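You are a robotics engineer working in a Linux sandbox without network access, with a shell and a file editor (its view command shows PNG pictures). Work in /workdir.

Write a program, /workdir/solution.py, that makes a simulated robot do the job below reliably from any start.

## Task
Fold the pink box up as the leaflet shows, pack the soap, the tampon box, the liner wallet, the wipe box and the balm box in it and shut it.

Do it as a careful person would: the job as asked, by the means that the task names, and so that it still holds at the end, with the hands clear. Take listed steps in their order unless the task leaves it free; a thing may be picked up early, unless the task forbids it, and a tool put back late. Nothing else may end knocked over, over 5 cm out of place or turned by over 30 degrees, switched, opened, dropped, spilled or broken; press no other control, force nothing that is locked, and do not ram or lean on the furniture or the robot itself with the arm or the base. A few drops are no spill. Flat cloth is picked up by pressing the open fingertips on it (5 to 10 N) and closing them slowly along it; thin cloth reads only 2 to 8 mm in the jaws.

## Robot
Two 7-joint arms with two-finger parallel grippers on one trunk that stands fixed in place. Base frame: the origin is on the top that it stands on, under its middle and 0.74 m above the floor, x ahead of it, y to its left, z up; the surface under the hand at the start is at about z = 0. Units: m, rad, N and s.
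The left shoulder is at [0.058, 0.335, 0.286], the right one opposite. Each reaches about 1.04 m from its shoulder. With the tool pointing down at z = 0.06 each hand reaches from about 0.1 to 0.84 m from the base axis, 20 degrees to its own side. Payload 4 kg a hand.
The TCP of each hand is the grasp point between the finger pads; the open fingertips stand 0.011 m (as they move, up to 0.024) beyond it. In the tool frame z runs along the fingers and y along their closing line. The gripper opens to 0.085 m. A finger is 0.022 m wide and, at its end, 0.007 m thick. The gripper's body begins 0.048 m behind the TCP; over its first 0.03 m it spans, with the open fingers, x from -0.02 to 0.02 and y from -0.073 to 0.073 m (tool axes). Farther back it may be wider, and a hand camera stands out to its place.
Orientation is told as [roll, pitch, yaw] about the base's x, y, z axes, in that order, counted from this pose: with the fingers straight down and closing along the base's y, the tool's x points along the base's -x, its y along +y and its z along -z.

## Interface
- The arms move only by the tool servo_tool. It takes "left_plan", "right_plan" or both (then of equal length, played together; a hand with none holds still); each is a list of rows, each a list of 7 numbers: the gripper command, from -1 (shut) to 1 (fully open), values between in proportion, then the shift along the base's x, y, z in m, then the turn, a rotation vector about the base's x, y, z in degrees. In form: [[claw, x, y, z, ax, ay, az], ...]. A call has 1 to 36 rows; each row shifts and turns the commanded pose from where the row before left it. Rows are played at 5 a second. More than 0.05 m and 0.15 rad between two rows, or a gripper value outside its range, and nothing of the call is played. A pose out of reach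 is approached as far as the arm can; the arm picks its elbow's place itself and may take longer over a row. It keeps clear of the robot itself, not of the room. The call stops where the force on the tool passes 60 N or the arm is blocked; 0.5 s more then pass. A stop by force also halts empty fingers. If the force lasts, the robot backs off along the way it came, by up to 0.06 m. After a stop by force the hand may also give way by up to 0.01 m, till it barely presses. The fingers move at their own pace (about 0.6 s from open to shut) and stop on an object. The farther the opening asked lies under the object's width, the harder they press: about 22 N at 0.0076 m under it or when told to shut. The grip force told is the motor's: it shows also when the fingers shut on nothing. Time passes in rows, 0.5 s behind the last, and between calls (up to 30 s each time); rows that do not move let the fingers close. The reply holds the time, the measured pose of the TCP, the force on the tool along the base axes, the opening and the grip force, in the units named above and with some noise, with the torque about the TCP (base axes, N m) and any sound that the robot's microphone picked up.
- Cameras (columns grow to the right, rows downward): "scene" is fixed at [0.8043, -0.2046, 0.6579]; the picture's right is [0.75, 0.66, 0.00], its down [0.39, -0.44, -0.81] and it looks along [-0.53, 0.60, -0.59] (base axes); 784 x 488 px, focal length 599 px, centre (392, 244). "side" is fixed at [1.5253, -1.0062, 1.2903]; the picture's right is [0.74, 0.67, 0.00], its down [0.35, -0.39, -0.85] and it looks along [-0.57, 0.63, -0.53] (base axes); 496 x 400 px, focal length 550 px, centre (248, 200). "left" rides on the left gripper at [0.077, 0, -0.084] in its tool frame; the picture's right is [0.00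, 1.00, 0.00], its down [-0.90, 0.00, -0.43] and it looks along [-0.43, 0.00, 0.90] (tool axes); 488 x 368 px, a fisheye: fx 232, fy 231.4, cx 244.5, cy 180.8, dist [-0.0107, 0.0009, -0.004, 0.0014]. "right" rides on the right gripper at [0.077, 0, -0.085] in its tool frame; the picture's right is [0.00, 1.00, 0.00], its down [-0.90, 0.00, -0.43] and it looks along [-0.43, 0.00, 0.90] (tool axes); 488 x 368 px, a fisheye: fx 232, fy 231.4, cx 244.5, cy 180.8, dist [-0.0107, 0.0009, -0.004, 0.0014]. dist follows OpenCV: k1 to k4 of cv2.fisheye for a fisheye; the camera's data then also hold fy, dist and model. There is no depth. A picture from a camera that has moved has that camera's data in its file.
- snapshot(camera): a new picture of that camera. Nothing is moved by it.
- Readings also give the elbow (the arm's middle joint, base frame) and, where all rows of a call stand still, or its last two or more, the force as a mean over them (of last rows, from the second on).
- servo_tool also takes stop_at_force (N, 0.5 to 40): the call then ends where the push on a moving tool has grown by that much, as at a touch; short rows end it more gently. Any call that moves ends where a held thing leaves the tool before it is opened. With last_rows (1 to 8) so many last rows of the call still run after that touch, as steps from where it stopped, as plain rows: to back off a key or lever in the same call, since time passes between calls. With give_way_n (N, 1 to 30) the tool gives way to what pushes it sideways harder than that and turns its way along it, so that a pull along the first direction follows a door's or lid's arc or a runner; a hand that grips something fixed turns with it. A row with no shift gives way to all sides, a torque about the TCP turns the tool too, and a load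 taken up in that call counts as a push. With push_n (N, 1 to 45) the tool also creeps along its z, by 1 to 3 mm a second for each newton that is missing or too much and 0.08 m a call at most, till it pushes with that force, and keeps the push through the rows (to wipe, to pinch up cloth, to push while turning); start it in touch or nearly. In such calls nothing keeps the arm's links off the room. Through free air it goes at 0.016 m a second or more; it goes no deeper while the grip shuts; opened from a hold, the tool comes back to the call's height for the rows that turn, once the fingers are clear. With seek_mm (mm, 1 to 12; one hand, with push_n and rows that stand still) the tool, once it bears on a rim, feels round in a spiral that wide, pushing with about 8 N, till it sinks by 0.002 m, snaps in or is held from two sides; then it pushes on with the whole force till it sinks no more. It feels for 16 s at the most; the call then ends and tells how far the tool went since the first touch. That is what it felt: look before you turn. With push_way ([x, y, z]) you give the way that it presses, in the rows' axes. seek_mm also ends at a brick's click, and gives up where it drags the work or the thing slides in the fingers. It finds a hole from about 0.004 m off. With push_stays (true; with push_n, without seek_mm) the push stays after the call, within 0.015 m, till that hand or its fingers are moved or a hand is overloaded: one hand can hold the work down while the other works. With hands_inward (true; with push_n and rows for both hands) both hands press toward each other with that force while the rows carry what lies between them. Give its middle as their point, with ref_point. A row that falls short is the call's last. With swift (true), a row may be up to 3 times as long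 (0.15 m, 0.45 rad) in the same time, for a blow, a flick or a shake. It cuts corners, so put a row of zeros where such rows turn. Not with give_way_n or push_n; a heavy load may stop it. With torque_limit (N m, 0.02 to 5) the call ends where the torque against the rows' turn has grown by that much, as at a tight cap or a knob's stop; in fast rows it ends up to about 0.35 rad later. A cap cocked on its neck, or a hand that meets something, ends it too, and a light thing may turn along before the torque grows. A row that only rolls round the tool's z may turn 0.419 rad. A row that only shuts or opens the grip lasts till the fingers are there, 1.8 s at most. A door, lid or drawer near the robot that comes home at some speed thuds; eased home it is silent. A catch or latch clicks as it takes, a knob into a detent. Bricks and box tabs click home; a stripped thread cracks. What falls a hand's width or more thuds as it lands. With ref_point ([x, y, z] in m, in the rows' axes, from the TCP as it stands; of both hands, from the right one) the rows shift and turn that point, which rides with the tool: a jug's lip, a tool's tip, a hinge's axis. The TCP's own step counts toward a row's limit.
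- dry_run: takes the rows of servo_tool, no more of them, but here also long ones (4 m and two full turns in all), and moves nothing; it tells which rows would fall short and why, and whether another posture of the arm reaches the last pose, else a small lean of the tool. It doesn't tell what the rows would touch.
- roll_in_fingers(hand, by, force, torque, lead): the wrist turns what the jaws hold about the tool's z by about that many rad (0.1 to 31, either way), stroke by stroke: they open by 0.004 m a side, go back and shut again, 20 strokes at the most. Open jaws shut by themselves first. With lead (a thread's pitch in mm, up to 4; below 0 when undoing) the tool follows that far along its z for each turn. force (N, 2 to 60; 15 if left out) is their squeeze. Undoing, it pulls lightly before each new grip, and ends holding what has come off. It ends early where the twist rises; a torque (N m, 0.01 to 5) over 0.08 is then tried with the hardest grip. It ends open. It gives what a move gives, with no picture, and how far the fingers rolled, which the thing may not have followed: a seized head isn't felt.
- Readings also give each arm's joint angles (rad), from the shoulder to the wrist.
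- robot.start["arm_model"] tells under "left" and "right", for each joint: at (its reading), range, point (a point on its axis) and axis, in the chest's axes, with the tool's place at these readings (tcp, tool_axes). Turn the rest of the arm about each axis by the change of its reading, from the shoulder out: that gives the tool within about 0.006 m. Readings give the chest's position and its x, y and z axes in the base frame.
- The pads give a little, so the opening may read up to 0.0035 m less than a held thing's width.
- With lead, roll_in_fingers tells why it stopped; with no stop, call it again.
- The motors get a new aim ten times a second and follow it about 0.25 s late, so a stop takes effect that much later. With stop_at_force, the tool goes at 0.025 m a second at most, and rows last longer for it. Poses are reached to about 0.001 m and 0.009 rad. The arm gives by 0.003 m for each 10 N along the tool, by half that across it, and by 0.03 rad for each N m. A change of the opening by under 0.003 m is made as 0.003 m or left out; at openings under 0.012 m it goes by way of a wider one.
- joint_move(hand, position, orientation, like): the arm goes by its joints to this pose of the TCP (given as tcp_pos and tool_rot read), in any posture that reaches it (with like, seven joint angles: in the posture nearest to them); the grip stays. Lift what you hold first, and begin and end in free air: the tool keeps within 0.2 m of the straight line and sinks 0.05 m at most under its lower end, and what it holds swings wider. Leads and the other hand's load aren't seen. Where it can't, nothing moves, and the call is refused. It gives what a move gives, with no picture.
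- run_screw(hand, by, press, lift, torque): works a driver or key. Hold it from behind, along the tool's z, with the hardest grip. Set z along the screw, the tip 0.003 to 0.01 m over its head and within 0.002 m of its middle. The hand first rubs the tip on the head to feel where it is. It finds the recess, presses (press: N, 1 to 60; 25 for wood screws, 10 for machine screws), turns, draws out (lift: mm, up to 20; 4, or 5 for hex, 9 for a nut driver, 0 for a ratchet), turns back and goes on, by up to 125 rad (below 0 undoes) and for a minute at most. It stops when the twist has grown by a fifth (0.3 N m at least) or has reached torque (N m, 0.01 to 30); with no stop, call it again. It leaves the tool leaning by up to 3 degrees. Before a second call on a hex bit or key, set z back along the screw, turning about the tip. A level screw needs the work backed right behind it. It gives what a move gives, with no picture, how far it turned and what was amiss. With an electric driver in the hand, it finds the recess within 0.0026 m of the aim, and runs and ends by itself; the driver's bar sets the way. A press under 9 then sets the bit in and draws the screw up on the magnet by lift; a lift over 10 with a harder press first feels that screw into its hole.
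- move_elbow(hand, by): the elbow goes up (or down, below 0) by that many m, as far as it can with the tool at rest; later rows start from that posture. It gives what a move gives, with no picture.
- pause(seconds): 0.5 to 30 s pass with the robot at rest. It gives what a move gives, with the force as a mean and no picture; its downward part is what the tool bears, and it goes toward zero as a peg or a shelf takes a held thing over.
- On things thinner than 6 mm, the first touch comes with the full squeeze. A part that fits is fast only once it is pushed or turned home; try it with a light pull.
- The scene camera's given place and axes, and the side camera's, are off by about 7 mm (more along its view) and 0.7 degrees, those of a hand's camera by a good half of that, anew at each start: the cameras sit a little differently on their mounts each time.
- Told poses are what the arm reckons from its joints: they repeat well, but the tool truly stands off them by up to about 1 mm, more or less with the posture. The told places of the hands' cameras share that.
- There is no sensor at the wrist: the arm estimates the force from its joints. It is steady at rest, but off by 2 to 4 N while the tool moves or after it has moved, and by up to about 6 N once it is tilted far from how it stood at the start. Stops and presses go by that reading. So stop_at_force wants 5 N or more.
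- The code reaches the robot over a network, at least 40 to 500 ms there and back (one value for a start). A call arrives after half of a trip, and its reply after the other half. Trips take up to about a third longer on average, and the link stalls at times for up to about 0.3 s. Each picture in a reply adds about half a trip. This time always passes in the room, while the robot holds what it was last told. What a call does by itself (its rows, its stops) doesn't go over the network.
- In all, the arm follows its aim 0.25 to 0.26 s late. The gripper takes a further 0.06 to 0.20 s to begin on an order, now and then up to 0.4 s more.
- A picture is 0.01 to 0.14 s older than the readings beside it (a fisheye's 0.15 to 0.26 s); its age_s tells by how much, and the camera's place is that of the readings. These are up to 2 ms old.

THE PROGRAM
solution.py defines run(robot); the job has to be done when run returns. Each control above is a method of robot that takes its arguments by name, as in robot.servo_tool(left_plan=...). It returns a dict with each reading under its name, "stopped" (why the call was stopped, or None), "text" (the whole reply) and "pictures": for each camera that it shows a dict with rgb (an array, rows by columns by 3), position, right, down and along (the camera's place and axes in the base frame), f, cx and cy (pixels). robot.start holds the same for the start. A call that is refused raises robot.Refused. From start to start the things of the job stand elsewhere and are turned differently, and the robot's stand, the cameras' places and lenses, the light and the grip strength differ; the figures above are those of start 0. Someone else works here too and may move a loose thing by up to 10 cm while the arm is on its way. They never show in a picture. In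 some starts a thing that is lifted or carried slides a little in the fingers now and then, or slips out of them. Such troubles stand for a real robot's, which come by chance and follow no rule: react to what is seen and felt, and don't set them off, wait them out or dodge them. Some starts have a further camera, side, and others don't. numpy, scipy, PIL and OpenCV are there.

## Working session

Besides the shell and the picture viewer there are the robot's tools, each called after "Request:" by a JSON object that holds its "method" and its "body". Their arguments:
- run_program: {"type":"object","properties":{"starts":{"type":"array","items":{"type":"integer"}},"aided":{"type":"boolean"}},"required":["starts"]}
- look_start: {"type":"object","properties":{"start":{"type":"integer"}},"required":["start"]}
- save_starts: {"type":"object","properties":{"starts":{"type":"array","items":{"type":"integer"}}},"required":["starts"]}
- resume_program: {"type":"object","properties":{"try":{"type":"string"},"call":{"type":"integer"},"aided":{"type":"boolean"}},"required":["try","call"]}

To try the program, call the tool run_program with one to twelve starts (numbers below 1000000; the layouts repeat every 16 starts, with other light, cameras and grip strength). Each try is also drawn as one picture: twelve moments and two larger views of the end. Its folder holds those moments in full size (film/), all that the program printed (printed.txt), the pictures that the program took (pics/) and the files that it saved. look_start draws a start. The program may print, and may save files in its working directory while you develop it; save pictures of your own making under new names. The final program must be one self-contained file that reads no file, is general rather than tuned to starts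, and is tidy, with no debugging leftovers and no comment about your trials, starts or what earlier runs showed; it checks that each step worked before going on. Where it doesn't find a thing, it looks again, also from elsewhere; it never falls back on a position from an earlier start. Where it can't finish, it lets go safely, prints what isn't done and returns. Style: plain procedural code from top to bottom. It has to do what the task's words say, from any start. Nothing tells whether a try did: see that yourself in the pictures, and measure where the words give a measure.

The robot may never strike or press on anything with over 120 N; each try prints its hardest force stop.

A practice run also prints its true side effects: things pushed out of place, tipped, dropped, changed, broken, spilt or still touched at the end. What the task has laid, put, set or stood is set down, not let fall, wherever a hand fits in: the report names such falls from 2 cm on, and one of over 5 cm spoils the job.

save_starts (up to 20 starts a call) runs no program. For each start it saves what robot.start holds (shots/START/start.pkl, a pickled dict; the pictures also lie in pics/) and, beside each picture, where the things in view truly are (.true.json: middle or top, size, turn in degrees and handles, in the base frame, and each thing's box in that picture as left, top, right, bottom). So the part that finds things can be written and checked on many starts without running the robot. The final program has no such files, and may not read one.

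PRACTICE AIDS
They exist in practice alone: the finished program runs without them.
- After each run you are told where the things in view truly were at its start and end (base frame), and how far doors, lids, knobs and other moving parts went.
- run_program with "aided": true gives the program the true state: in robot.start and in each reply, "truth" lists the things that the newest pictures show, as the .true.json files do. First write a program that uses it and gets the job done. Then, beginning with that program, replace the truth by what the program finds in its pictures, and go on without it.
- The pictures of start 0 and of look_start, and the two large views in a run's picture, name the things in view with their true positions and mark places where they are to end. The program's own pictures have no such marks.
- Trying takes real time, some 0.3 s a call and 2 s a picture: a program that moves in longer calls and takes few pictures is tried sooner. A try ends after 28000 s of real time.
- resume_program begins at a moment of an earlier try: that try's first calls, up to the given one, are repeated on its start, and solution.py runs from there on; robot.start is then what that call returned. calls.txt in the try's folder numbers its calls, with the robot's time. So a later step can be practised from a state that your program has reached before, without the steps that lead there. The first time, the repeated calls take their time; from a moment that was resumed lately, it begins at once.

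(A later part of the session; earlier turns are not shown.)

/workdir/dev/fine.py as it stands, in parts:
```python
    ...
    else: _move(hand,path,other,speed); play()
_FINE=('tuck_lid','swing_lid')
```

Request:
{"method": "run_program", "body": {"starts": [3,6,10,13,5,8], "aided": true}}

```text
start 3: the program ran to its end; ended at 618 s after 378 calls; force stops 2, the hardest at 73 N; side effects: none; picture: runs/033_start3/film.png
truly, at the start (base frame, m): pink box middle [0.398, 0.241, 0.002], turned 77.0 degrees; soap middle [0.132, 0.073, 0.011], turned 62.0 degrees; pink box inside top [0.397, 0.242, 0.003], turned 77.0 degrees; tampon box middle [0.23, -0.052, 0.013], turned -77.0 degrees; liner wallet middle [0.352, 0.028, 0.009], turned -122.0 degrees; wipe box middle [0.354, 0.472, 0.01], turned -126.0 degrees; balm box middle [0.443, 0.509, 0.011], turned -116.0 degrees; pink box left side middle [0.368, 0.11, 0.002], turned to 0.0 degrees (shut 90.0, open 0.0); pink box left front ear middle [0.465, 0.089, 0.002], turned to -0.0 degrees (shut 90.0, open 0.0); pink box left back ear middle [0.275, 0.132, 0.002], turned to 0.0 degrees (shut 90.0, open 0.0); pink box front wall middle [0.493, 0.22, 0.002], turned to -0.0 degrees (shut 90.0, open 0.0); pink box wall top middle [0.518, 0.214, 0.002], turned to -0.0 degrees (shut 90.0, open 0.0); pink box left lid wing middle [0.184, 0.163, 0.002], turned to 0.0 degrees (shut 90.0, open 0.0); pink box back wall middle [0.304, 0.263, 0.002], turned to -0.0 degrees (shut 90.0, open 0.0); pink box inner wall middle [0.543, 0.208, 0.002], turned to -0.0 degrees (shut 90.0, open 0.0); pink box right back ear middle [0.334, 0.393, 0.002], turned to 0.0 degrees (shut 90.0, open 0.0)
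truly, at the end (base frame, m): pink box middle [0.457, 0.005, 0.002], turned 89.0 degrees; soap middle [0.461, -0.001, 0.014], turned -93.0 degrees; pink box inside top [0.455, 0.005, 0.003], turned 89.0 degrees; tampon box middle [0.468, -0.068, 0.016], turned 176.0 degrees; liner wallet middle [0.419, 0.052, 0.012], turned 82.0 degrees; wipe box middle [0.407, -0.018, 0.013], turned -93.0 degrees; balm box middle [0.474, 0.07, 0.014], turned -88.0 degrees; pink box lid flap middle [0.401, 0.006, 0.181], turned to 45.0 degrees (shut 90.0, open 0.0); pink box left lid wing middle [0.385, -0.102, 0.103], turned to 86.3 degrees (shut 90.0, open 0.0); pink box lid middle [0.37, 0.007, 0.104], turned to 51.5 degrees (shut 90.0, open 0.0); pink box right lid wing middle [0.39, 0.111, 0.103], turned to 98.6 degrees (shut 90.0, open 0.0); pink box right front ear middle [0.53, 0.085, 0.023], turned to 89.6 degrees (shut 90.0, open 0.0); pink box left back ear middle [0.385, -0.08, 0.024], turned to 92.4 degrees (shut 90.0, open 0.0); pink box right side middle [0.459, 0.116, 0.024], turned to 91.7 degrees (shut 90.0, open 0.0); pink box back wall middle [0.369, 0.007, 0.019], turned to 51.4 degrees (shut 90.0, open 0.0); pink box wall top middle [0.528, 0.003, 0.047], turned to 88.2 degrees (shut 90.0, open 0.0)
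truly, parts that move: pink box left side turns from 90 (shut) to 0 (open) degrees: 0 at the start, 0 to 142.3 on the way, 90 at the end; pink box left front ear turns from 90 (shut) to 0 (open) degrees: -0 at the start, -13.2 to 172 on the way, 89.6 at the end; pink box left back ear turns from 90 (shut) to 0 (open) degrees: 0 at the start, -13.5 to 172 on the way, 92.4 at the end; pink box front wall turns from 90 (shut) to 0 (open) degrees: -0 at the start, -0 to 91.4 on the way, 89.4 at the end; pink box wall top turns from 90 (shut) to 0 (open) degrees: -0 at the start, -0 to 99 on the way, 88.2 at the end; pink box left lid wing turns from 90 (shut) to 0 (open) degrees: 0 at the start, 0 to 172 on the way, 86.3 at the end; pink box back wall turns from 90 (shut) to 0 (open) degrees: -0 at the start, -0.2 to 90.6 on the way, 51.4 at the end; pink box inner wall turns from 90 (shut) to 0 (open) degrees: -0 at the start, -0 to 109.4 on the way, 90.8 at the end
Stopped: the box is not to be seen in the shape that it should have.
Not done: shutting the lid.

start 6: the program ran to its end; ended at 431 s after 174 calls; force stops 1, the hardest at 60 N; side effects: none; picture: runs/033_start6/film.png
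truly, at the start (base frame, m): pink box middle [0.312, 0.349, 0.002], turned 113.0 degrees; soap middle [0.108, 0.013, 0.011], turned 23.0 degrees; pink box inside top [0.311, 0.348, 0.003], turned 113.0 degrees; tampon box middle [0.345, 0.034, 0.013], turned 49.0 degrees; liner wallet middle [0.449, 0.038, 0.009], turned -91.0 degrees; wipe box middle [0.447, 0.605, 0.01], turned 63.0 degrees; balm box middle [0.346, 0.611, 0.011], turned -103.0 degrees; pink box right front ear middle [0.352, 0.511, 0.002], turned to -0.0 degrees (shut 90.0, open 0.0); pink box inner wall middle [0.449, 0.406, 0.002], turned to 0.0 degrees (shut 90.0, open 0.0); pink box wall top middle [0.426, 0.396, 0.002], turned to -0.0 degrees (shut 90.0, open 0.0); pink box front wall middle [0.402, 0.386, 0.002], turned to -0.0 degrees (shut 90.0, open 0.0); pink box right side middle [0.261, 0.473, 0.002], turned to 0.0 degrees (shut 90.0, open 0.0); pink box left back ear middle [0.275, 0.188, 0.002], turned to 0.0 degrees (shut 90.0, open 0.0); pink box left side middle [0.364, 0.225, 0.002], turned to 0.0 degrees (shut 90.0, open 0.0); pink box left lid wing middle [0.184, 0.161, 0.002], turned to 0.0 degrees (shut 90.0, open 0.0); pink box left front ear middle [0.456, 0.264, 0.002], turned to -0.0 degrees (shut 90.0, open 0.0)
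truly, at the end (base frame, m): pink box middle [0.399, -0.003, 0.002], turned 90.0 degrees; soap middle [0.365, -0.326, 0.011], turned -90.0 degrees; pink box inside top [0.397, -0.003, 0.003], turned 90.0 degrees; tampon box middle [0.411, -0.249, 0.013], turned 0.0 degrees; liner wallet middle [0.316, -0.249, 0.009], turned -90.0 degrees; wipe box middle [0.447, 0.605, 0.01], turned 63.0 degrees; balm box middle [0.346, 0.611, 0.011], turned -103.0 degrees; pink box left lid wing middle [0.217, -0.107, 0.05], turned to 102.9 degrees (shut 90.0, open 0.0); pink box lid flap middle [0.142, -0.004, 0.07], turned to 52.2 degrees (shut 90.0, open 0.0); pink box right lid wing middle [0.216, 0.102, 0.05], turned to 95.1 degrees (shut 90.0, open 0.0); pink box left back ear middle [0.33, -0.089, 0.024], turned to 94.7 degrees (shut 90.0, open 0.0); pink box lid middle [0.215, -0.004, 0.033], turned to 1.9 degrees (shut 90.0, open 0.0); pink box back wall middle [0.303, -0.003, 0.007], turned to 14.8 degrees (shut 90.0, open 0.0); pink box left side middle [0.399, -0.114, 0.024], turned to 89.2 degrees (shut 90.0, open 0.0); pink box right back ear middle [0.329, 0.083, 0.024], turned to 93.6 degrees (shut 90.0, open 0.0); pink box left front ear middle [0.47, -0.085, 0.024], turned to 89.6 degrees (shut 90.0, open 0.0)
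truly, parts that move: pink box right front ear turns from 90 (shut) to 0 (open) degrees: -0 at the start, -17.4 to 172 on the way, 89.6 at the end; pink box inner wall turns from 90 (shut) to 0 (open) degrees: 0 at the start, 0 to 107.8 on the way, 89.2 at the end; pink box wall top turns from 90 (shut) to 0 (open) degrees: -0 at the start, -0 to 99.4 on the way, 89.8 at the end; pink box front wall turns from 90 (shut) to 0 (open) degrees: -0 at the start, -0 to 91.2 on the way, 89.3 at the end; pink box right side turns from 90 (shut) to 0 (open) degrees: 0 at the start, 0 to 143.7 on the way, 89.2 at the end; pink box left back ear turns from 90 (shut) to 0 (open) degrees: 0 at the start, -17.5 to 172 on the way, 94.7 at the end; pink box left side turns from 90 (shut) to 0 (open) degrees: 0 at the start, 0 to 143.6 on the way, 89.2 at the end; pink box left lid wing turns from 90 (shut) to 0 (open) degrees: 0 at the start, 0 to 172 on the way, 102.9 at the end
Stopped: a wing of the lid did not come up.
Not done: folding the wings, packing the things, shutting the lid.

start 10: the program ran to its end; ended at 372 s after 192 calls; force stops 0; side effects: none; picture: runs/033_start10/film.png
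truly, at the start (base frame, m): pink box middle [0.279, 0.144, 0.002], turned 93.0 degrees; soap middle [0.301, -0.105, 0.011], turned -23.0 degrees; pink box inside top [0.277, 0.144, 0.003], turned 93.0 degrees; tampon box middle [0.396, -0.187, 0.013], turned 35.0 degrees; liner wallet middle [0.187, -0.209, 0.009], turned 124.0 degrees; wipe box middle [0.153, 0.363, 0.01], turned 73.0 degrees; balm box middle [0.303, 0.392, 0.011], turned 139.0 degrees; pink box left front ear middle [0.386, 0.016, 0.002], turned to -0.0 degrees (shut 90.0, open 0.0); pink box left side middle [0.287, 0.01, 0.002], turned to 0.0 degrees (shut 90.0, open 0.0); pink box right front ear middle [0.37, 0.284, 0.002], turned to -0.0 degrees (shut 90.0, open 0.0); pink box front wall middle [0.375, 0.15, 0.002], turned to -0.0 degrees (shut 90.0, open 0.0); pink box wall top middle [0.401, 0.151, 0.002], turned to -0.0 degrees (shut 90.0, open 0.0); pink box inner wall middle [0.427, 0.153, 0.002], turned to 0.0 degrees (shut 90.0, open 0.0); pink box left back ear middle [0.191, 0.005, 0.002], turned to 0.0 degrees (shut 90.0, open 0.0); pink box right side middle [0.271, 0.278, 0.002], turned to 0.0 degrees (shut 90.0, open 0.0); pink box back wall middle [0.182, 0.139, 0.002], turned to -0.0 degrees (shut 90.0, open 0.0)
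truly, at the end (base frame, m): pink box middle [0.423, 0.132, 0.002], turned 103.0 degrees; soap middle [0.419, -0.017, 0.031], turned -79.0 degrees; pink box inside top [0.421, 0.132, 0.003], turned 103.0 degrees; tampon box middle [0.41, -0.251, 0.013], turned 0.0 degrees; liner wallet middle [0.364, -0.325, 0.009], turned 91.0 degrees; wipe box middle [0.153, 0.363, 0.01], turned 73.0 degrees; balm box middle [0.303, 0.392, 0.011], turned 139.0 degrees; pink box left back ear middle [0.374, 0.032, 0.024], turned to 91.7 degrees (shut 90.0, open 0.0); pink box left side middle [0.448, 0.023, 0.024], turned to 89.4 degrees (shut 90.0, open 0.0); pink box right side middle [0.397, 0.241, 0.024], turned to 89.2 degrees (shut 90.0, open 0.0); pink box left lid wing middle [0.27, -0.012, 0.051], turned to 94.4 degrees (shut 90.0, open 0.0); pink box left front ear middle [0.511, 0.067, 0.024], turned to 89.6 degrees (shut 90.0, open 0.0); pink box back wall middle [0.329, 0.111, 0.007], turned to 15.2 degrees (shut 90.0, open 0.0); pink box right back ear middle [0.335, 0.201, 0.024], turned to 92.0 degrees (shut 90.0, open 0.0); pink box wall top middle [0.492, 0.148, 0.047], turned to 88.5 degrees (shut 90.0, open 0.0); pink box right front ear middle [0.473, 0.229, 0.024], turned to 89.6 degrees (shut 90.0, open 0.0)
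truly, parts that move: pink box left front ear turns from 90 (shut) to 0 (open) degrees: -0 at the start, -19.7 to 172 on the way, 89.6 at the end; pink box left side turns from 90 (shut) to 0 (open) degrees: 0 at the start, 0 to 144.6 on the way, 89.4 at the end; pink box right front ear turns from 90 (shut) to 0 (open) degrees: -0 at the start, -16.9 to 168.4 on the way, 89.6 at the end; pink box front wall turns from 90 (shut) to 0 (open) degrees: -0 at the start, -0 to 91.3 on the way, 89.3 at the end; pink box wall top turns from 90 (shut) to 0 (open) degrees: -0 at the start, -0 to 98.9 on the way, 88.5 at the end; pink box inner wall turns from 90 (shut) to 0 (open) degrees: 0 at the start, 0 to 108.2 on the way, 90.6 at the end; pink box left back ear turns from 90 (shut) to 0 (open) degrees: 0 at the start, -20.1 to 172 on the way, 91.7 at the end; pink box right side turns from 90 (shut) to 0 (open) degrees: 0 at the start, 0 to 143.5 on the way, 89.2 at the end
Stopped: the soap could not be made out.
Not done: packing the things, shutting the lid.

start 13: the program ran to its end; ended at 549 s after 291 calls; force stops 1, the hardest at 73 N; side effects: none; picture: runs/033_start13/film.png
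truly, at the start (base frame, m): pink box middle [0.272, 0.237, 0.002], turned 97.0 degrees; soap middle [0.284, -0.123, 0.011], turned -31.0 degrees; pink box inside top [0.271, 0.237, 0.003], turned 97.0 degrees; tampon box middle [0.273, -0.033, 0.013], turned -167.0 degrees; liner wallet middle [0.092, -0.063, 0.009], turned 180.0 degrees; wipe box middle [0.39, 0.465, 0.01], turned 22.0 degrees; balm box middle [0.226, 0.606, 0.011], turned 105.0 degrees; pink box left front ear middle [0.388, 0.117, 0.002], turned to -0.0 degrees (shut 90.0, open 0.0); pink box right front ear middle [0.353, 0.383, 0.002], turned to -0.0 degrees (shut 90.0, open 0.0); pink box left side middle [0.29, 0.104, 0.002], turned to 0.0 degrees (shut 90.0, open 0.0); pink box front wall middle [0.368, 0.249, 0.002], turned to -0.0 degrees (shut 90.0, open 0.0); pink box left back ear middle [0.194, 0.092, 0.002], turned to 0.0 degrees (shut 90.0, open 0.0); pink box wall top middle [0.394, 0.253, 0.002], turned to -0.0 degrees (shut 90.0, open 0.0); pink box inner wall middle [0.419, 0.256, 0.002], turned to 0.0 degrees (shut 90.0, open 0.0); pink box right side middle [0.255, 0.37, 0.002], turned to 0.0 degrees (shut 90.0, open 0.0); pink box back wall middle [0.176, 0.224, 0.002], turned to -0.0 degrees (shut 90.0, open 0.0)
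truly, at the end (base frame, m): pink box middle [0.461, 0.001, 0.002], turned 90.0 degrees; soap middle [0.479, -0.008, 0.014], turned -90.0 degrees; pink box inside top [0.459, 0.001, 0.003], turned 90.0 degrees; tampon box middle [0.473, -0.072, 0.016], turned 179.0 degrees; liner wallet middle [0.424, 0.046, 0.012], turned 89.0 degrees; wipe box middle [0.418, -0.025, 0.013], turned 97.0 degrees; balm box middle [0.478, 0.064, 0.014], turned 91.0 degrees; pink box lid flap middle [0.399, 0.001, 0.179], turned to 52.4 degrees (shut 90.0, open 0.0); pink box lid middle [0.37, 0.001, 0.103], turned to 51.7 degrees (shut 90.0, open 0.0); pink box left lid wing middle [0.387, -0.105, 0.103], turned to 91.5 degrees (shut 90.0, open 0.0); pink box left back ear middle [0.391, -0.085, 0.024], turned to 93.1 degrees (shut 90.0, open 0.0); pink box right front ear middle [0.532, 0.084, 0.024], turned to 89.6 degrees (shut 90.0, open 0.0); pink box right lid wing middle [0.388, 0.108, 0.103], turned to 91.3 degrees (shut 90.0, open 0.0); pink box back wall middle [0.372, 0.001, 0.019], turned to 48.9 degrees (shut 90.0, open 0.0); pink box right side middle [0.461, 0.113, 0.024], turned to 89.1 degrees (shut 90.0, open 0.0); pink box wall top middle [0.532, 0.001, 0.047], turned to 88.5 degrees (shut 90.0, open 0.0)
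truly, parts that move: pink box left front ear turns from 90 (shut) to 0 (open) degrees: -0 at the start, -14.2 to 172 on the way, 89.6 at the end; pink box right front ear turns from 90 (shut) to 0 (open) degrees: -0 at the start, -17.7 to 172 on the way, 89.6 at the end; pink box left side turns from 90 (shut) to 0 (open) degrees: 0 at the start, 0 to 142.7 on the way, 89.1 at the end; pink box front wall turns from 90 (shut) to 0 (open) degrees: -0 at the start, -1 to 91.3 on the way, 89.3 at the end; pink box left back ear turns from 90 (shut) to 0 (open) degrees: 0 at the start, -14.5 to 172 on the way, 93.1 at the end; pink box wall top turns from 90 (shut) to 0 (open) degrees: -0 at the start, -0 to 99.2 on the way, 88.5 at the end; pink box inner wall turns from 90 (shut) to 0 (open) degrees: 0 at the start, 0 to 109.3 on the way, 90.6 at the end; pink box right side turns from 90 (shut) to 0 (open) degrees: 0 at the start, 0 to 143.8 on the way, 89.1 at the end
Stopped: the box is not to be seen in the shape that it should have.
Not done: shutting the lid.

start 5: the program ran to its end; ended at 745 s after 461 calls; force stops 0; side effects: none; picture: runs/033_start5/film.png
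truly, at the start (base frame, m): pink box middle [0.318, 0.282, 0.002], turned 63.0 degrees; soap middle [0.229, -0.133, 0.011], turned -156.0 degrees; pink box inside top [0.317, 0.283, 0.003], turned 63.0 degrees; tampon box middle [0.428, -0.027, 0.013], turned -32.0 degrees; liner wallet middle [0.271, -0.018, 0.009], turned -164.0 degrees; wipe box middle [0.46, 0.575, 0.01], turned -140.0 degrees; balm box middle [0.365, 0.564, 0.011], turned 37.0 degrees; pink box left front ear middle [0.346, 0.117, 0.002], turned to -0.0 degrees (shut 90.0, open 0.0); pink box left side middle [0.257, 0.163, 0.002], turned to 0.0 degrees (shut 90.0, open 0.0); pink box inner wall middle [0.45, 0.214, 0.002], turned to 0.0 degrees (shut 90.0, open 0.0); pink box wall top middle [0.428, 0.226, 0.002], turned to -0.0 degrees (shut 90.0, open 0.0); pink box front wall middle [0.405, 0.238, 0.002], turned to -0.0 degrees (shut 90.0, open 0.0); pink box right side middle [0.38, 0.401, 0.002], turned to 0.0 degrees (shut 90.0, open 0.0); pink box right front ear middle [0.468, 0.356, 0.002], turned to -0.0 degrees (shut 90.0, open 0.0); pink box right back ear middle [0.294, 0.445, 0.002], turned to 0.0 degrees (shut 90.0, open 0.0); pink box left back ear middle [0.172, 0.207, 0.002], turned to 0.0 degrees (shut 90.0, open 0.0)
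truly, at the end (base frame, m): pink box middle [0.375, -0.001, 0.002], turned 90.0 degrees; soap middle [0.398, -0.011, 0.014], turned 90.0 degrees; pink box inside top [0.374, -0.001, 0.003], turned 90.0 degrees; tampon box middle [0.388, -0.074, 0.016], turned 179.0 degrees; liner wallet middle [0.343, 0.044, 0.012], turned 89.0 degrees; wipe box middle [0.339, -0.028, 0.013], turned -91.0 degrees; balm box middle [0.398, 0.063, 0.014], turned 90.0 degrees; pink box right front ear middle [0.447, 0.081, 0.024], turned to 89.6 degrees (shut 90.0, open 0.0); pink box wall top middle [0.446, -0.002, 0.047], turned to 88.8 degrees (shut 90.0, open 0.0); pink box front wall middle [0.45, -0.002, 0.024], turned to 89.3 degrees (shut 90.0, open 0.0); pink box inner wall middle [0.442, -0.002, 0.025], turned to 90.3 degrees (shut 90.0, open 0.0); pink box lid flap middle [0.438, -0.002, 0.022], turned to 84.4 degrees (shut 90.0, open 0.0); pink box right side middle [0.376, 0.11, 0.024], turned to 89.7 degrees (shut 90.0, open 0.0); pink box right lid wing middle [0.371, 0.105, 0.026], turned to 93.2 degrees (shut 90.0, open 0.0); pink box back wall middle [0.3, -0.001, 0.024], turned to 87.5 degrees (shut 90.0, open 0.0); pink box lid middle [0.368, -0.001, 0.043], turned to 95.2 degrees (shut 90.0, open 0.0)
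truly, parts that move: pink box left front ear turns from 90 (shut) to 0 (open) degrees: -0 at the start, -18.4 to 172 on the way, 89.6 at the end; pink box left side turns from 90 (shut) to 0 (open) degrees: 0 at the start, 0 to 144.1 on the way, 89.7 at the end; pink box inner wall turns from 90 (shut) to 0 (open) degrees: 0 at the start, 0 to 108.8 on the way, 90.3 at the end; pink box wall top turns from 90 (shut) to 0 (open) degrees: -0 at the start, -0 to 98.9 on the way, 88.8 at the end; pink box front wall turns from 90 (shut) to 0 (open) degrees: -0 at the start, -0 to 91 on the way, 89.3 at the end; pink box right side turns from 90 (shut) to 0 (open) degrees: 0 at the start, 0 to 144 on the way, 89.7 at the end; pink box right front ear turns from 90 (shut) to 0 (open) degrees: -0 at the start, -18.1 to 170.4 on the way, 89.6 at the end; pink box right back ear turns from 90 (shut) to 0 (open) degrees: 0 at the start, -18.5 to 170.1 on the way, 89.4 at the end
Stopped: the lid does not stay shut.
Not done: shutting the lid.

start 8: the program ran to its end; ended at 420 s after 228 calls; force stops 0; side effects: none; picture: runs/033_start8/film.png
truly, at the start (base frame, m): pink box middle [0.306, 0.277, 0.002], turned 78.0 degrees; soap middle [0.212, -0.056, 0.011], turned 76.0 degrees; pink box inside top [0.304, 0.278, 0.003], turned 78.0 degrees; tampon box middle [0.393, 0.052, 0.013], turned -156.0 degrees; liner wallet middle [0.391, -0.059, 0.009], turned 68.0 degrees; wipe box middle [0.387, 0.478, 0.01], turned 179.0 degrees; balm box middle [0.204, 0.571, 0.011], turned 82.0 degrees; pink box right front ear middle [0.432, 0.387, 0.002], turned to -0.0 degrees (shut 90.0, open 0.0); pink box left front ear middle [0.374, 0.125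, 0.002], turned to -0.0 degrees (shut 90.0, open 0.0); pink box right side middle [0.335, 0.408, 0.002], turned to 0.0 degrees (shut 90.0, open 0.0); pink box left side middle [0.277, 0.146, 0.002], turned to 0.0 degrees (shut 90.0, open 0.0); pink box right back ear middle [0.241, 0.429, 0.002], turned to 0.0 degrees (shut 90.0, open 0.0); pink box wall top middle [0.426, 0.251, 0.002], turned to -0.0 degrees (shut 90.0, open 0.0); pink box front wall middle [0.401, 0.257, 0.002], turned to -0.0 degrees (shut 90.0, open 0.0); pink box inner wall middle [0.451, 0.246, 0.002], turned to 0.0 degrees (shut 90.0, open 0.0); pink box left back ear middle [0.183, 0.167, 0.002], turned to 0.0 degrees (shut 90.0, open 0.0)
truly, at the end (base frame, m): pink box middle [0.398, -0.001, 0.002], turned 89.0 degrees; soap middle [0.409, -0.251, 0.021], turned -89.0 degrees; pink box inside top [0.397, -0.001, 0.003], turned 89.0 degrees; tampon box middle [0.314, -0.252, 0.013], turned -180.0 degrees; liner wallet middle [0.365, -0.326, 0.009], turned -90.0 degrees; wipe box middle [0.387, 0.478, 0.01], turned 179.0 degrees; balm box middle [0.204, 0.571, 0.011], turned 82.0 degrees; pink box left side middle [0.397, -0.113, 0.024], turned to 89.0 degrees (shut 90.0, open 0.0); pink box left front ear middle [0.468, -0.085, 0.025], turned to 89.6 degrees (shut 90.0, open 0.0); pink box left back ear middle [0.327, -0.087, 0.024], turned to 90.8 degrees (shut 90.0, open 0.0); pink box right side middle [0.399, 0.111, 0.024], turned to 89.0 degrees (shut 90.0, open 0.0); pink box left lid wing middle [0.216, -0.105, 0.051], turned to 94.0 degrees (shut 90.0, open 0.0); pink box right back ear middle [0.328, 0.086, 0.024], turned to 88.5 degrees (shut 90.0, open 0.0); pink box wall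 top middle [0.469, -0.002, 0.047], turned to 86.2 degrees (shut 90.0, open 0.0); pink box right lid wing middle [0.218, 0.107, 0.051], turned to 94.1 degrees (shut 90.0, open 0.0); pink box inner wall middle [0.466, -0.002, 0.025], turned to 92.8 degrees (shut 90.0, open 0.0)
truly, parts that move: pink box right front ear turns from 90 (shut) to 0 (open) degrees: -0 at the start, -19.1 to 168.3 on the way, 89.6 at the end; pink box left front ear turns from 90 (shut) to 0 (open) degrees: -0 at the start, -17.3 to 172 on the way, 89.6 at the end; pink box right side turns from 90 (shut) to 0 (open) degrees: 0 at the start, 0 to 144.4 on the way, 89 at the end; pink box left side turns from 90 (shut) to 0 (open) degrees: 0 at the start, 0 to 143.7 on the way, 89 at the end; pink box right back ear turns from 90 (shut) to 0 (open) degrees: 0 at the start, -19.5 to 167.6 on the way, 88.5 at the end; pink box wall top turns from 90 (shut) to 0 (open) degrees: -0 at the start, -0 to 99 on the way, 86.2 at the end; pink box front wall turns from 90 (shut) to 0 (open) degrees: -0 at the start, -0 to 90.9 on the way, 89.3 at the end; pink box inner wall turns from 90 (shut) to 0 (open) degrees: 0 at the start, 0 to 109.8 on the way, 92.8 at the end
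Stopped: the soap could not be put in its place.
Not done: packing the things, shutting the lid.
```

```bash
cd /workdir; cut -c1-150 runs/033_start5/log.txt | sed -n '/== 8/,$p' | sed 's/swing_lid/sw/;s/tuck_lid/tk/;s/|w0//g' | head -56; grep -c . runs/033_start5/log.txt;  sed -n '/== 8/,$p' runs/033_start5/log.txt | grep -E "lid_rise"
```

```text
== 8 shut_lid call 205 t 396 cpu 15
[209|404] centre_box L(54 -71 13|0 1 1|w10) IW=91
[210|410] lid_rise WT=89
[213|415] sw L(15 -91 65|0 1 1) R(0 296 2|-1 -1 -1) LID=2
[214|416] sw L(16 -61 61|-1 0 0) R(0 296 2|0 -1 0)
[215|417] sw L(15 -62 53|3 3 22) R(0 296 2|0 -1 0)
[216|418] sw L(15 -61 53|3 3 21) R(0 275 5|1 2 -1) FL=61
[217|419] sw L(15 -62 53|3 3 22) R(0 259 40|0 0 0) LID=5 FL=56
[218|421] sw L(15 -62 53|3 3 22) R(0 245 69|0 1 -1)
[219|422] sw L(15 -62 53|3 2 22)
[220|422] sw L(15 -62 53|2 2 21) LID=8 FL=53
[221|423] sw L(15 -62 53|2 2 21)
[222|424] sw L(15 -63 53|2 1 21) LID=10
[223|425] sw L(15 -63 52|2 1 20)
[224|426] sw L(15 -63 53|2 1 20) LID=13
[225|427] sw L(15 -63 53|2 0 20)
[226|428] sw L(15 -63 53|3 1 20) LID=17
[227|428] sw L(15 -63 53|2 1 19) LID=28
[228|429] sw L(15 -63 53|2 2 20) LID=38
[229|430] sw L(14 -62 52|3 2 19) LID=51
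[230|433] sw L(1 -119 56|0 0 2) box(1 -3 y0.2)
[231|434] tk L(0 -118 56|0 0 2) R(0 28 65|2 -1 3) box(1 -3 y0.2) BW=91 LID=72
  see True m0.93 (371 0 90.0) LID~74 FL~56 box(1 -2 y0.0)
[233|436] tk L(0 -100 56|-1 -4 1) R(0 28 65|1 1 5) box(1 -3 y0.2) FL=58
[234|438] tk L(2 -63 56|0 -3 0) R(0 30 68|-1 3 11) box(1 -3 y0.2) LID=67 FL=117
[235|439] tk L(1 -105 54|0 1 0) R(0 28 65|1 -2 3) box(1 -3 y0.2) LID=73 FL=60
[236|440] tk R(0 28 64|1 -2 3) box(1 -3 y0.2)
  see True m0.94 (371 0 89.9) LID~74 FL~71 box(1 -2 y0.1)
[238|441] tk R(0 28 64|1 -2 3) box(1 -3 y0.2)
[239|443] tk L(1 -90 66|-1 0 0) R(0 28 64|1 -1 1) box(1 -3 y0.2)
[240|444] tk L(1 -80 66|-1 -2 2) R(0 29 64|-1 1 4) box(1 -3 y0.2) BW=89 LID=75 FL=84
[241|446] tk L(1 -66 67|1 -10 0) R(0 32 64|-3 8 9) box(1 -3 y0.2) BW=86 FL=115
  see True m0.94 (371 -1 89.9) LID~72 FL~125 box(2 -2 y0.1)
[243|448] tk L(1 -70 53|0 -12 2) R(1 30 61|-4 12 15) LBE=89 LID=82 FL=110
[244|449] tk L(2 -73 52|-1 -9 1) R(1 28 60|-2 11 24) BW=89 LID=80
[245|451] tk R(0 24 53|1 3 2) box(2 -3 y0.2) LID=92 FL=89
[246|453] tk L(0 -50 49|0 -1 -1) R(0 24 56|0 1 -2) box(2 -3 y0.2)
[247|454] tk L(1 -136 68|0 -1 1) R(0 24 56|0 1 -2) box(2 -3 y0.2)
[248|458] tk box(2 -3 y0.2)
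[249|461] lid_rise box(2 -3 y0.0)
[252|467] sw L(16 -91 65|0 0 0)
[253|468] sw L(16 -62 61|0 0 0)
[254|469] sw L(16 -63 53|4 3 21)
[255|470] sw L(16 -63 53|4 3 21)
[256|471] sw L(16 -63 53|4 3 21)
[257|472] sw L(16 -63 53|4 3 21)
[258|473] sw L(16 -63 53|4 3 21)
[259|473] sw L(16 -63 53|4 3 21)
[260|474] sw L(16 -63 53|4 3 21)
[261|475] sw L(16 -63 53|4 3 21)
[262|476] sw L(16 -63 53|4 3 21)
[263|477] sw L(16 -63 53|4 3 21)
[264|478] sw L(16 -63 53|3 3 21)
[265|480] sw L(1 -120 56|-1 -2 0)
[266|481] tk L(1 -120 56|-1 -2 0) R(-1 29 63|1 -1 0)
  see True m0.93 (372 0 89.9) LID~90 FL~60 box(1 -1 y0.1)
422
[210|410] lid_rise WT=89
[249|461] lid_rise box(2 -3 y0.0)
```

```bash
cd /workdir && for s in 13 3; do cut -c1-150 runs/033_start$s/log.txt | sed -n '/== 8/,$p' | sed 's/swing_lid/sw/;s/tuck_lid/tk/;s/|w0//g' | grep -vE "^\[[0-9|]+\] sw L\([^)]*\)$" | head -48; echo; done
```

```text
== 8 shut_lid call 197 t 398 cpu 15
[201|407] centre_box L(56 -70 12|0 1 0|w10) IW=91
[202|412] lid_rise WT=88
[205|418] sw L(16 -91 64|2 -1 -1) R(1 293 2|1 -1 1) LID=2
[206|419] sw L(16 -61 60|1 -1 -1) R(0 292 2|1 -1 1)
[207|421] sw L(16 -63 53|6 3 21) R(0 293 2|1 -1 1)
[208|422] sw L(16 -62 53|6 3 21) R(0 273 4|0 3 2) FL=64
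[209|423] sw L(16 -63 53|5 2 21) R(0 256 40|-1 1 0) LID=5 FL=57
[210|424] sw L(16 -63 53|5 1 20) R(0 243 70|0 0 -2)
[211|425] sw L(16 -63 53|5 1 20) FL=55
[212|426] sw L(16 -64 53|5 1 21) LID=8 FL=52
[214|428] sw L(16 -64 53|5 1 20) LID=10
[215|429] sw L(16 -65 53|4 0 20) box(-1 -1 y0.2 t2)
[216|430] sw L(15 -65 53|3 0 20) box(-1 -1 y0.2 t3) LID=12
[217|431] sw L(15 -65 53|2 -1 20) box(-2 -2 y0.5 t2)
[218|432] sw L(15 -65 53|2 -1 20) LID=18
[219|433] sw L(15 -65 53|3 -1 19) box(-2 -2 y0.4 t2) LID=28
[220|434] sw L(15 -65 53|2 -1 18) LID=39
[221|435] sw L(15 -64 53|2 1 19) LID=52
[223|439] tk L(1 -120 55|1 1 -1) R(1 26 64|2 1 4) BW=91 LID=74
  see True m0.90 (371 -2 90.1) LID~76 FL~49 box(0 -2 y-0.1)
[225|440] tk L(1 -101 55|-1 -1 -1) R(1 26 65|2 3 5) FL=57
[226|442] tk L(1 -65 55|-1 -4 -1) R(1 28 68|1 6 11) LID=68 FL=117
[227|444] tk L(0 -106 54|0 0 -1) R(1 26 64|3 -1 4) LID=75 FL=61
[228|445] tk R(1 26 64|3 -1 3)
  see True m0.92 (372 -1 90.2) LID~75 FL~64 box(-1 -1 y-0.2)
[230|446] tk R(1 26 64|3 -1 3)
[231|448] tk L(1 -91 65|0 0 1) R(1 26 64|3 -1 4)
[232|450] tk L(2 -81 65|1 -3 0) R(0 26 63|2 3 4) BW=89 LID=79 FL=69
[233|451] tk L(1 -61 65|1 0 0) R(0 25 62|3 -1 0) box(-2 11 y0.9) RBE=89 LID=85 FL=55
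  see True m0.94 (359 -1 90.5) LID~82 FL~73 box(-1 -1 y0.3)
[235|454] tk L(0 -63 54|1 2 6) R(1 23 57|2 0 4) box(-2 11 y0.9) LID=88 FL=28
[236|455] tk L(1 -68 53|0 1 -1) R(1 21 56|-1 2 15) box(-2 11 y0.9) BW=91 FL=25
[237|456] tk R(1 21 56|-1 2 14) box(-2 11 y0.9) LBE=90
[238|458] tk L(1 -50 54|2 4 9) R(0 22 57|2 -1 2) box(-2 11 y0.9) FL=16
[239|460] tk L(1 -136 66|0 0 0) R(0 21 57|2 -1 4) box(-2 11 y0.9) FL=29
[240|464] tk box(-2 11 y0.8) BW=52 LID=52 FL=39
[241|467] lid_rise box(-2 11 y0.8) LBE=88
[244|472] centre_box L(57 -72 12|0 1 0|w10)
[257|493] sw L(17 -64 53|4 2 22) LID=58
[258|494] sw L(17 -64 53|3 2 21) LID=62
[259|495] sw L(18 -68 53|5 -3 19) R(2 8 147|-5 16 28) box(0 -6 y0.5 t4) FW=91
  STOP stopped in row 2 (right hand): the force on the tool passed its limit at 73 N (the readings are from after the
[260|496] sw L(17 -70 53|0 0 -2) R(2 -1 148|1 1 3) box(2 -21 y-0.9) RW=92
[261|498] sw L(1 -119 55|0 0 0) box(2 -21 y-1.0) LW=92
[262|500] tk L(0 -119 56|0 0 0) R(0 27 62|1 1 -2) box(0 -73 y-0.8) LBE=93 BW=64 FL=41
  see False m0.95 (372 0 89.7) LID~73 FL~52 box(0 -73 y-0.8)
[264|502] tk L(0 -99 56|0 1 -1) R(0 27 62|1 0 -1) box(0 -73 y-0.9) BW=55 LID=65 FL=53

== 8 shut_lid call 201 t 372 cpu 14
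[202|375] lid_rise box(3 2 y0.6)
[205|380] centre_box L(56 -73 13|-1 0 0|w10) box(3 -1 y-0.3) IW=91
[206|385] lid_rise WT=88
[209|391] sw L(17 -93 64|1 -1 0) R(-1 296 1|0 0 -1) box(3 1 y1.0) LID=2
[210|392] sw L(17 -64 60|-2 -3 -1) R(-1 296 1|-1 0 -1) box(3 1 y1.0)
[211|393] sw L(16 -66 51|3 -1 19) R(-1 296 1|-1 0 -1) box(3 1 y1.0)
[212|394] sw L(16 -66 51|2 -1 19) R(-1 277 3|1 1 -2) box(3 1 y1.0) FL=64
[213|394] sw L(16 -66 51|2 -1 19) R(-1 259 38|-1 0 -1) box(3 1 y1.0) LID=5 FL=58
[214|395] sw L(16 -66 51|2 -1 19) R(-1 246 69|0 1 -2) box(3 1 y1.0) FL=56
[215|396] sw L(16 -66 51|2 -1 19) box(3 1 y1.0) LID=7
[216|397] sw L(16 -66 51|2 -1 19) box(3 1 y0.7) FL=52
[217|398] sw L(16 -66 51|2 -1 19) box(3 1 y0.7) LID=9
[218|398] sw L(16 -67 51|2 -2 19) box(3 1 y0.7)
[219|399] sw L(16 -67 51|2 -2 19) box(3 1 y0.7) LID=11
[220|400] sw L(16 -67 51|2 -2 18) box(3 1 y0.7)
[221|401] sw L(16 -67 51|2 -2 19) box(3 1 y0.7)
[222|402] sw L(16 -67 51|2 -2 18) box(3 1 y0.7) LID=18
[223|402] sw L(16 -67 51|1 -2 18) box(3 1 y0.7) LID=29
[224|403] sw L(16 -67 51|1 -2 18) box(3 1 y0.7) LID=39
[225|404] sw L(16 -67 51|1 -3 18) box(3 1 y0.7) LID=51
[226|406] sw L(3 -122 54|-1 -2 -1) box(3 1 y0.7)
[227|408] tk L(1 -122 55|0 -1 0) R(0 29 63|1 -1 5) box(3 1 y0.7) BW=90 LID=75
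  see True m0.93 (373 1 89.8) LID~81 FL~42 box(1 0 y0.2)
[229|409] tk L(2 -101 55|-2 -2 1) R(0 29 63|1 -1 5) box(3 1 y0.7)
[230|411] tk L(2 -66 55|-1 -5 1) R(0 31 67|0 1 9) box(3 1 y0.7) LID=71 FL=111
[231|412] tk L(2 -107 53|-2 1 0) R(0 29 63|-1 -1 3) box(3 1 y0.7) LID=76 FL=58
[232|412] tk R(0 29 63|-1 -2 3) box(3 1 y0.7)
  see True m0.94 (374 1 89.7) LID~77 FL~72 box(1 1 y0.3)
[234|414] tk R(0 29 63|-1 -1 3) box(3 1 y0.7)
[235|415] tk L(2 -92 65|-1 0 0) R(0 29 63|-1 -1 3) box(3 1 y0.7)
[236|417] tk L(1 -80 65|0 -4 -1) R(0 29 62|1 1 1) box(3 1 y0.7) LID=79
[237|418] tk L(1 -62 65|0 -4 0) R(0 28 61|0 -1 0) box(3 9 y1.2) LBE=89 BW=86 LID=85 FL=55
  see True m0.96 (365 0 89.7) LID~82 FL~94 box(2 0 y0.8)
[239|420] tk L(1 -65 54|-1 0 8) R(0 26 56|2 1 5) box(3 9 y1.2) BW=89 LID=88 FL=27
[240|421] tk L(1 -70 52|-2 -1 1) R(0 25 55|-1 2 14) box(3 9 y1.2) FL=24
[241|422] tk R(0 25 55|0 3 16) box(3 9 y1.2)
[242|424] tk L(1 -52 54|2 2 12) R(0 25 56|2 0 2) box(3 9 y1.2) FL=16
[243|425] tk L(2 -138 67|-2 0 2) R(0 25 56|2 0 4) box(3 9 y1.2) FL=30
[244|429] tk box(3 9 y1.0) BW=52 LID=52 FL=38
[245|433] lid_rise box(3 9 y0.9) RBE=88
[248|439] sw L(18 -92 64|0 2 0) box(3 1 y0.9)
[249|440] sw L(18 -63 60|-2 -2 0) box(3 1 y0.8)
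[250|441] sw L(17 -66 51|0 0 19) box(3 1 y0.8)
[251|442] sw L(17 -66 51|0 0 20) box(3 1 y0.8)
[252|443] sw L(17 -66 51|0 0 20) box(3 1 y0.8)
[253|444] sw L(17 -66 51|0 0 20) box(3 1 y0.7)
[254|444] sw L(17 -66 51|0 0 20) box(3 1 y0.7)
```

```bash
cd /workdir && cut -c1-150 runs/033_start6/log.txt | sed -n '/== 5/,$p' | sed 's/|w0//g'; echo;  cut -c1-150 runs/033_start10/log.txt | sed -n '/== 7/,$p' | head -24; echo; cut -c1-150 runs/033_start8/log.txt | sed -n '/== 1/,/== 2/p;/== 7/,$p' | head -36
```

```text
== 5 fold_back call 143 t 315 cpu 12
[144|319] fold_back L(30 -69 12|1 0 0|w9)
[145|328] fold_back L(31 -79 11|-1 1 -1|w9) box(0 -20 y-0.7 t45)
[146|332] fold_back L(31 -78 11|-1 2 1|w9) R(-34 123 271|-1 -2 -1|w3) box(0 -20 y-0.5 t45) FL=10
[147|340] fold_back R(-34 258 7|-4 3 26|w3) box(1 5 y0.6 t17) FL=90
== 6 fold_wings call 147 t 340 cpu 12
[148|342] look_at_wing R(-34 258 7|-4 3 27|w3) box(1 5 y0.6 t16) LBE=95 BW=16
  see True m0.97 (399 0 90.3) floor~18 FL~90 RW~-8 box(1 4 y0.3 t16)
[150|352] fold_wing L(93 217 6|1 1 10) R(-33 258 7|-10 4 32|w3) box(-1 4 y-0.1 t16) RW=172
[151|354] fold_wing L(127 217 34|-2 0 -1) R(-33 258 7|-10 3 27|w3) box(0 4 y0.1 t16) RW=96
[152|356] look_at_wing R(-33 258 7|-9 3 27|w3) box(0 4 y0.2 t16)
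  see True m0.97 (399 -2 90.0) floor~17 FL~91 RW~77 box(2 4 y0.6 t16)
[154|363] look_at_wing L(55 207 3|3 1 28) box(2 3 y0.4 t16) FL=52
  see True m0.97 (397 -2 90.1) floor~16 FL~48 LW~-5 box(2 1 y0.3 t16)
[156|372] fold_wing L(55 205 3|8 0 30) R(-93 215 6|-3 1 13) box(2 2 y0.2 t16) LW=172
[157|374] fold_wing L(55 205 3|8 0 30) R(-125 215 33|-1 2 0) box(2 2 y0.2 t16) LW=95
[158|376] look_at_wing L(55 205 3|8 0 30) box(2 2 y0.2 t16)
  see True m0.97 (397 -2 89.8) floor~17 FL~48 LW~70 box(2 2 y0.4 t16)
[160|386] fold_wing L(55 205 3|11 -2 30) R(-93 215 6|-5 2 12) box(1 2 y0.3 t16) LW=172
[161|388] fold_wing L(55 205 3|11 -2 30) R(-125 216 33|-1 0 -1) box(1 2 y0.3 t16) LW=100
[162|390] look_at_wing L(55 205 3|11 -2 30) box(1 2 y0.3 t16)
  see True m0.97 (397 -2 89.9) floor~17 FL~50 LW~71 box(1 2 y0.2 t16)
[164|400] fold_wing L(55 205 3|15 -2 32) R(-93 216 6|-4 2 14) box(1 2 y0.3 t16) LW=172
[165|402] fold_wing L(55 205 3|15 -2 32) R(-125 216 33|-1 0 0) box(1 2 y0.3 t16) LW=102
[166|404] look_at_wing L(55 205 3|15 -2 32) box(1 2 y0.4 t16)
  see True m0.97 (397 -3 89.8) floor~17 FL~48 LW~70 box(2 2 y0.5 t16)
[168|414] fold_wing L(53 205 3|16 -3 32) R(-93 216 6|-4 2 12) box(1 2 y0.4 t16) LW=172
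[169|416] fold_wing L(52 205 3|16 -3 32) R(-125 215 33|0 1 -1) box(1 2 y0.4 t16) LW=103
[170|418] look_at_wing L(52 205 3|15 -3 31) box(1 2 y0.5 t16)
  see True m0.97 (397 -4 89.9) floor~16 FL~48 LW~70 box(2 2 y0.4 t16)
FAIL RuntimeError('a wing of the lid did not come up')
  REACH left hand out of rea row 1
  REACH right hand out of re  row 1

== 7 pack_things call 155 t 316 cpu 10
  see True m0.99 (399 -4 89.2) BW~14 FL~48 box(0 -1 y0.4)
  approach soap: (314 -251 90) h22 m0.97 err(0 0 -0) z11
[160|325] pick_up R(-248 81 7|2 1 0|w58)
[161|326] pick_up R(-248 81 8|1 1 -2|w42)
[162|327] pick_up R(-248 81 41|1 2 -3|w42)
  STOP stopped in row 8 (right hand): the held thing left the tool; the commanded pose is now the measured one
[163|330] pack L(334 33 150|1 0 -1|w85) R(-9 -24 66|2 1 0|w32) box(137 -22 y13.9)
[164|331] recover box(137 -22 y14.0)
  recover soap: (421 -10 93) h22 m0.90 err(2 7 -8) z31
[166|335] approach box(137 -22 y13.9)
  approach soap: (401 -13 137) h22 m0.75 err(-18 4 36) z31
[168|338] approach box(137 -22 y13.8)
  approach soap: (412 -16 112) h22 m0.82 err(-7 1 11) z31
[170|341] approach box(137 -22 y13.9)
  approach soap: (420 -4 97) h22 m0.81 err(1 13 -4) z31
[172|343] approach box(137 -22 y13.9)
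  approach soap: (421 -13 96) h22 m0.86 err(2 4 -5) z31
[174|347] approach box(137 -22 y13.9)
  approach soap: (401 -14 136) h22 m0.76 err(-18 3 35) z31
[176|349] approach box(137 -22 y13.8)
  approach soap: (412 -16 111) h22 m0.82 err(-7 1 10) z31
[178|353] approach box(137 -22 y13.9)
  approach soap: (419 -2 96) h22 m0.81 err(0 15 -5) z31

== 1 clear_work_area call 9 t 10 cpu 4
  approach line: (391 -56 68) h18 m0.96 err(0 3 -0) z9
  approach line: (391 -59 68) h18 m0.99 err(0 0 -0) z9
[14|25] pick_up R(-311 -156 4|-2 1 2|w66)
[15|27] pick_up R(-311 -157 6|0 1 0|w49)
[16|28] pick_up R(-311 -157 38|0 -1 -1|w49)
[17|33] set_aside R(-576 -187 39|-1 2 0|w49)
[18|34] put_down R(-576 -187 5|-1 1 1|w49)
  approach soap: (211 -57 76) h22 m0.97 err(-1 -1 0) z11
[21|42] pick_up R(-347 20 7|-1 1 1|w58)
[22|44] pick_up R(-347 20 8|-1 0 0|w32)
  recover soap: (284 -118 86) h42 m0.94 err(0 1 1) z21
  approach soap: (284 -119 85) h42 m0.95 err(0 0 0) z21
  approach soap: (284 -119 85) h42 m0.95 err(0 0 -0) z21
[29|53] pick_up R(-391 -64 28|-1 2 0|w38)
[30|55] pick_up R(-392 -64 28|-1 1 2|w22)
[31|56] pick_up R(-392 -65 62|0 -1 0|w22)
[32|61] set_aside R(-495 -216 61|-1 2 1|w22)
[33|62] put_down R(-494 -216 28|-1 1 0|w22)
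  approach tamp: (391 53 114) h26 m0.90 err(-2 1 -0) z13
[36|68] pick_up R(-202 -132 12|-1 0 2|w72)
[37|70] pick_up R(-202 -132 14|-1 0 0|w55)
[38|71] pick_up R(-202 -132 46|-1 2 0|w55)
[39|74] set_aside R(-515 -122 47|-2 1 1|w55)
[40|75] put_down R(-515 -123 14|-2 2 2|w55)
  clear_work_area soap: (408 -249 91) h42 m0.94 err(-1 2 0) z21
  clear_work_area tamp: (313 -250 91) h26 m0.95 err(-1 2 1) z13
== 2 fold_sides call 42 t 78 cpu 7
== 7 pack_things call 159 t 324 cpu 11
  see True m0.99 (396 1 89.7) BW~14 FL~55 box(-2 -2 y-0.4)
  approach soap: (408 -249 90) h42 m0.97 err(-1 2 -1) z21
  approach soap: (408 -250 90) h42 m0.96 err(-1 1 -1) z21
[166|336] pick_up R(-251 -12 28|-1 1 2|w38)
[167|337] pick_up R(-251 -12 28|0 1 1|w22)
[168|338] pick_up R(-251 -11 61|-2 2 0|w22)
[169|340] set_aside R(-251 -14 61|0 1 -2|w22)
```

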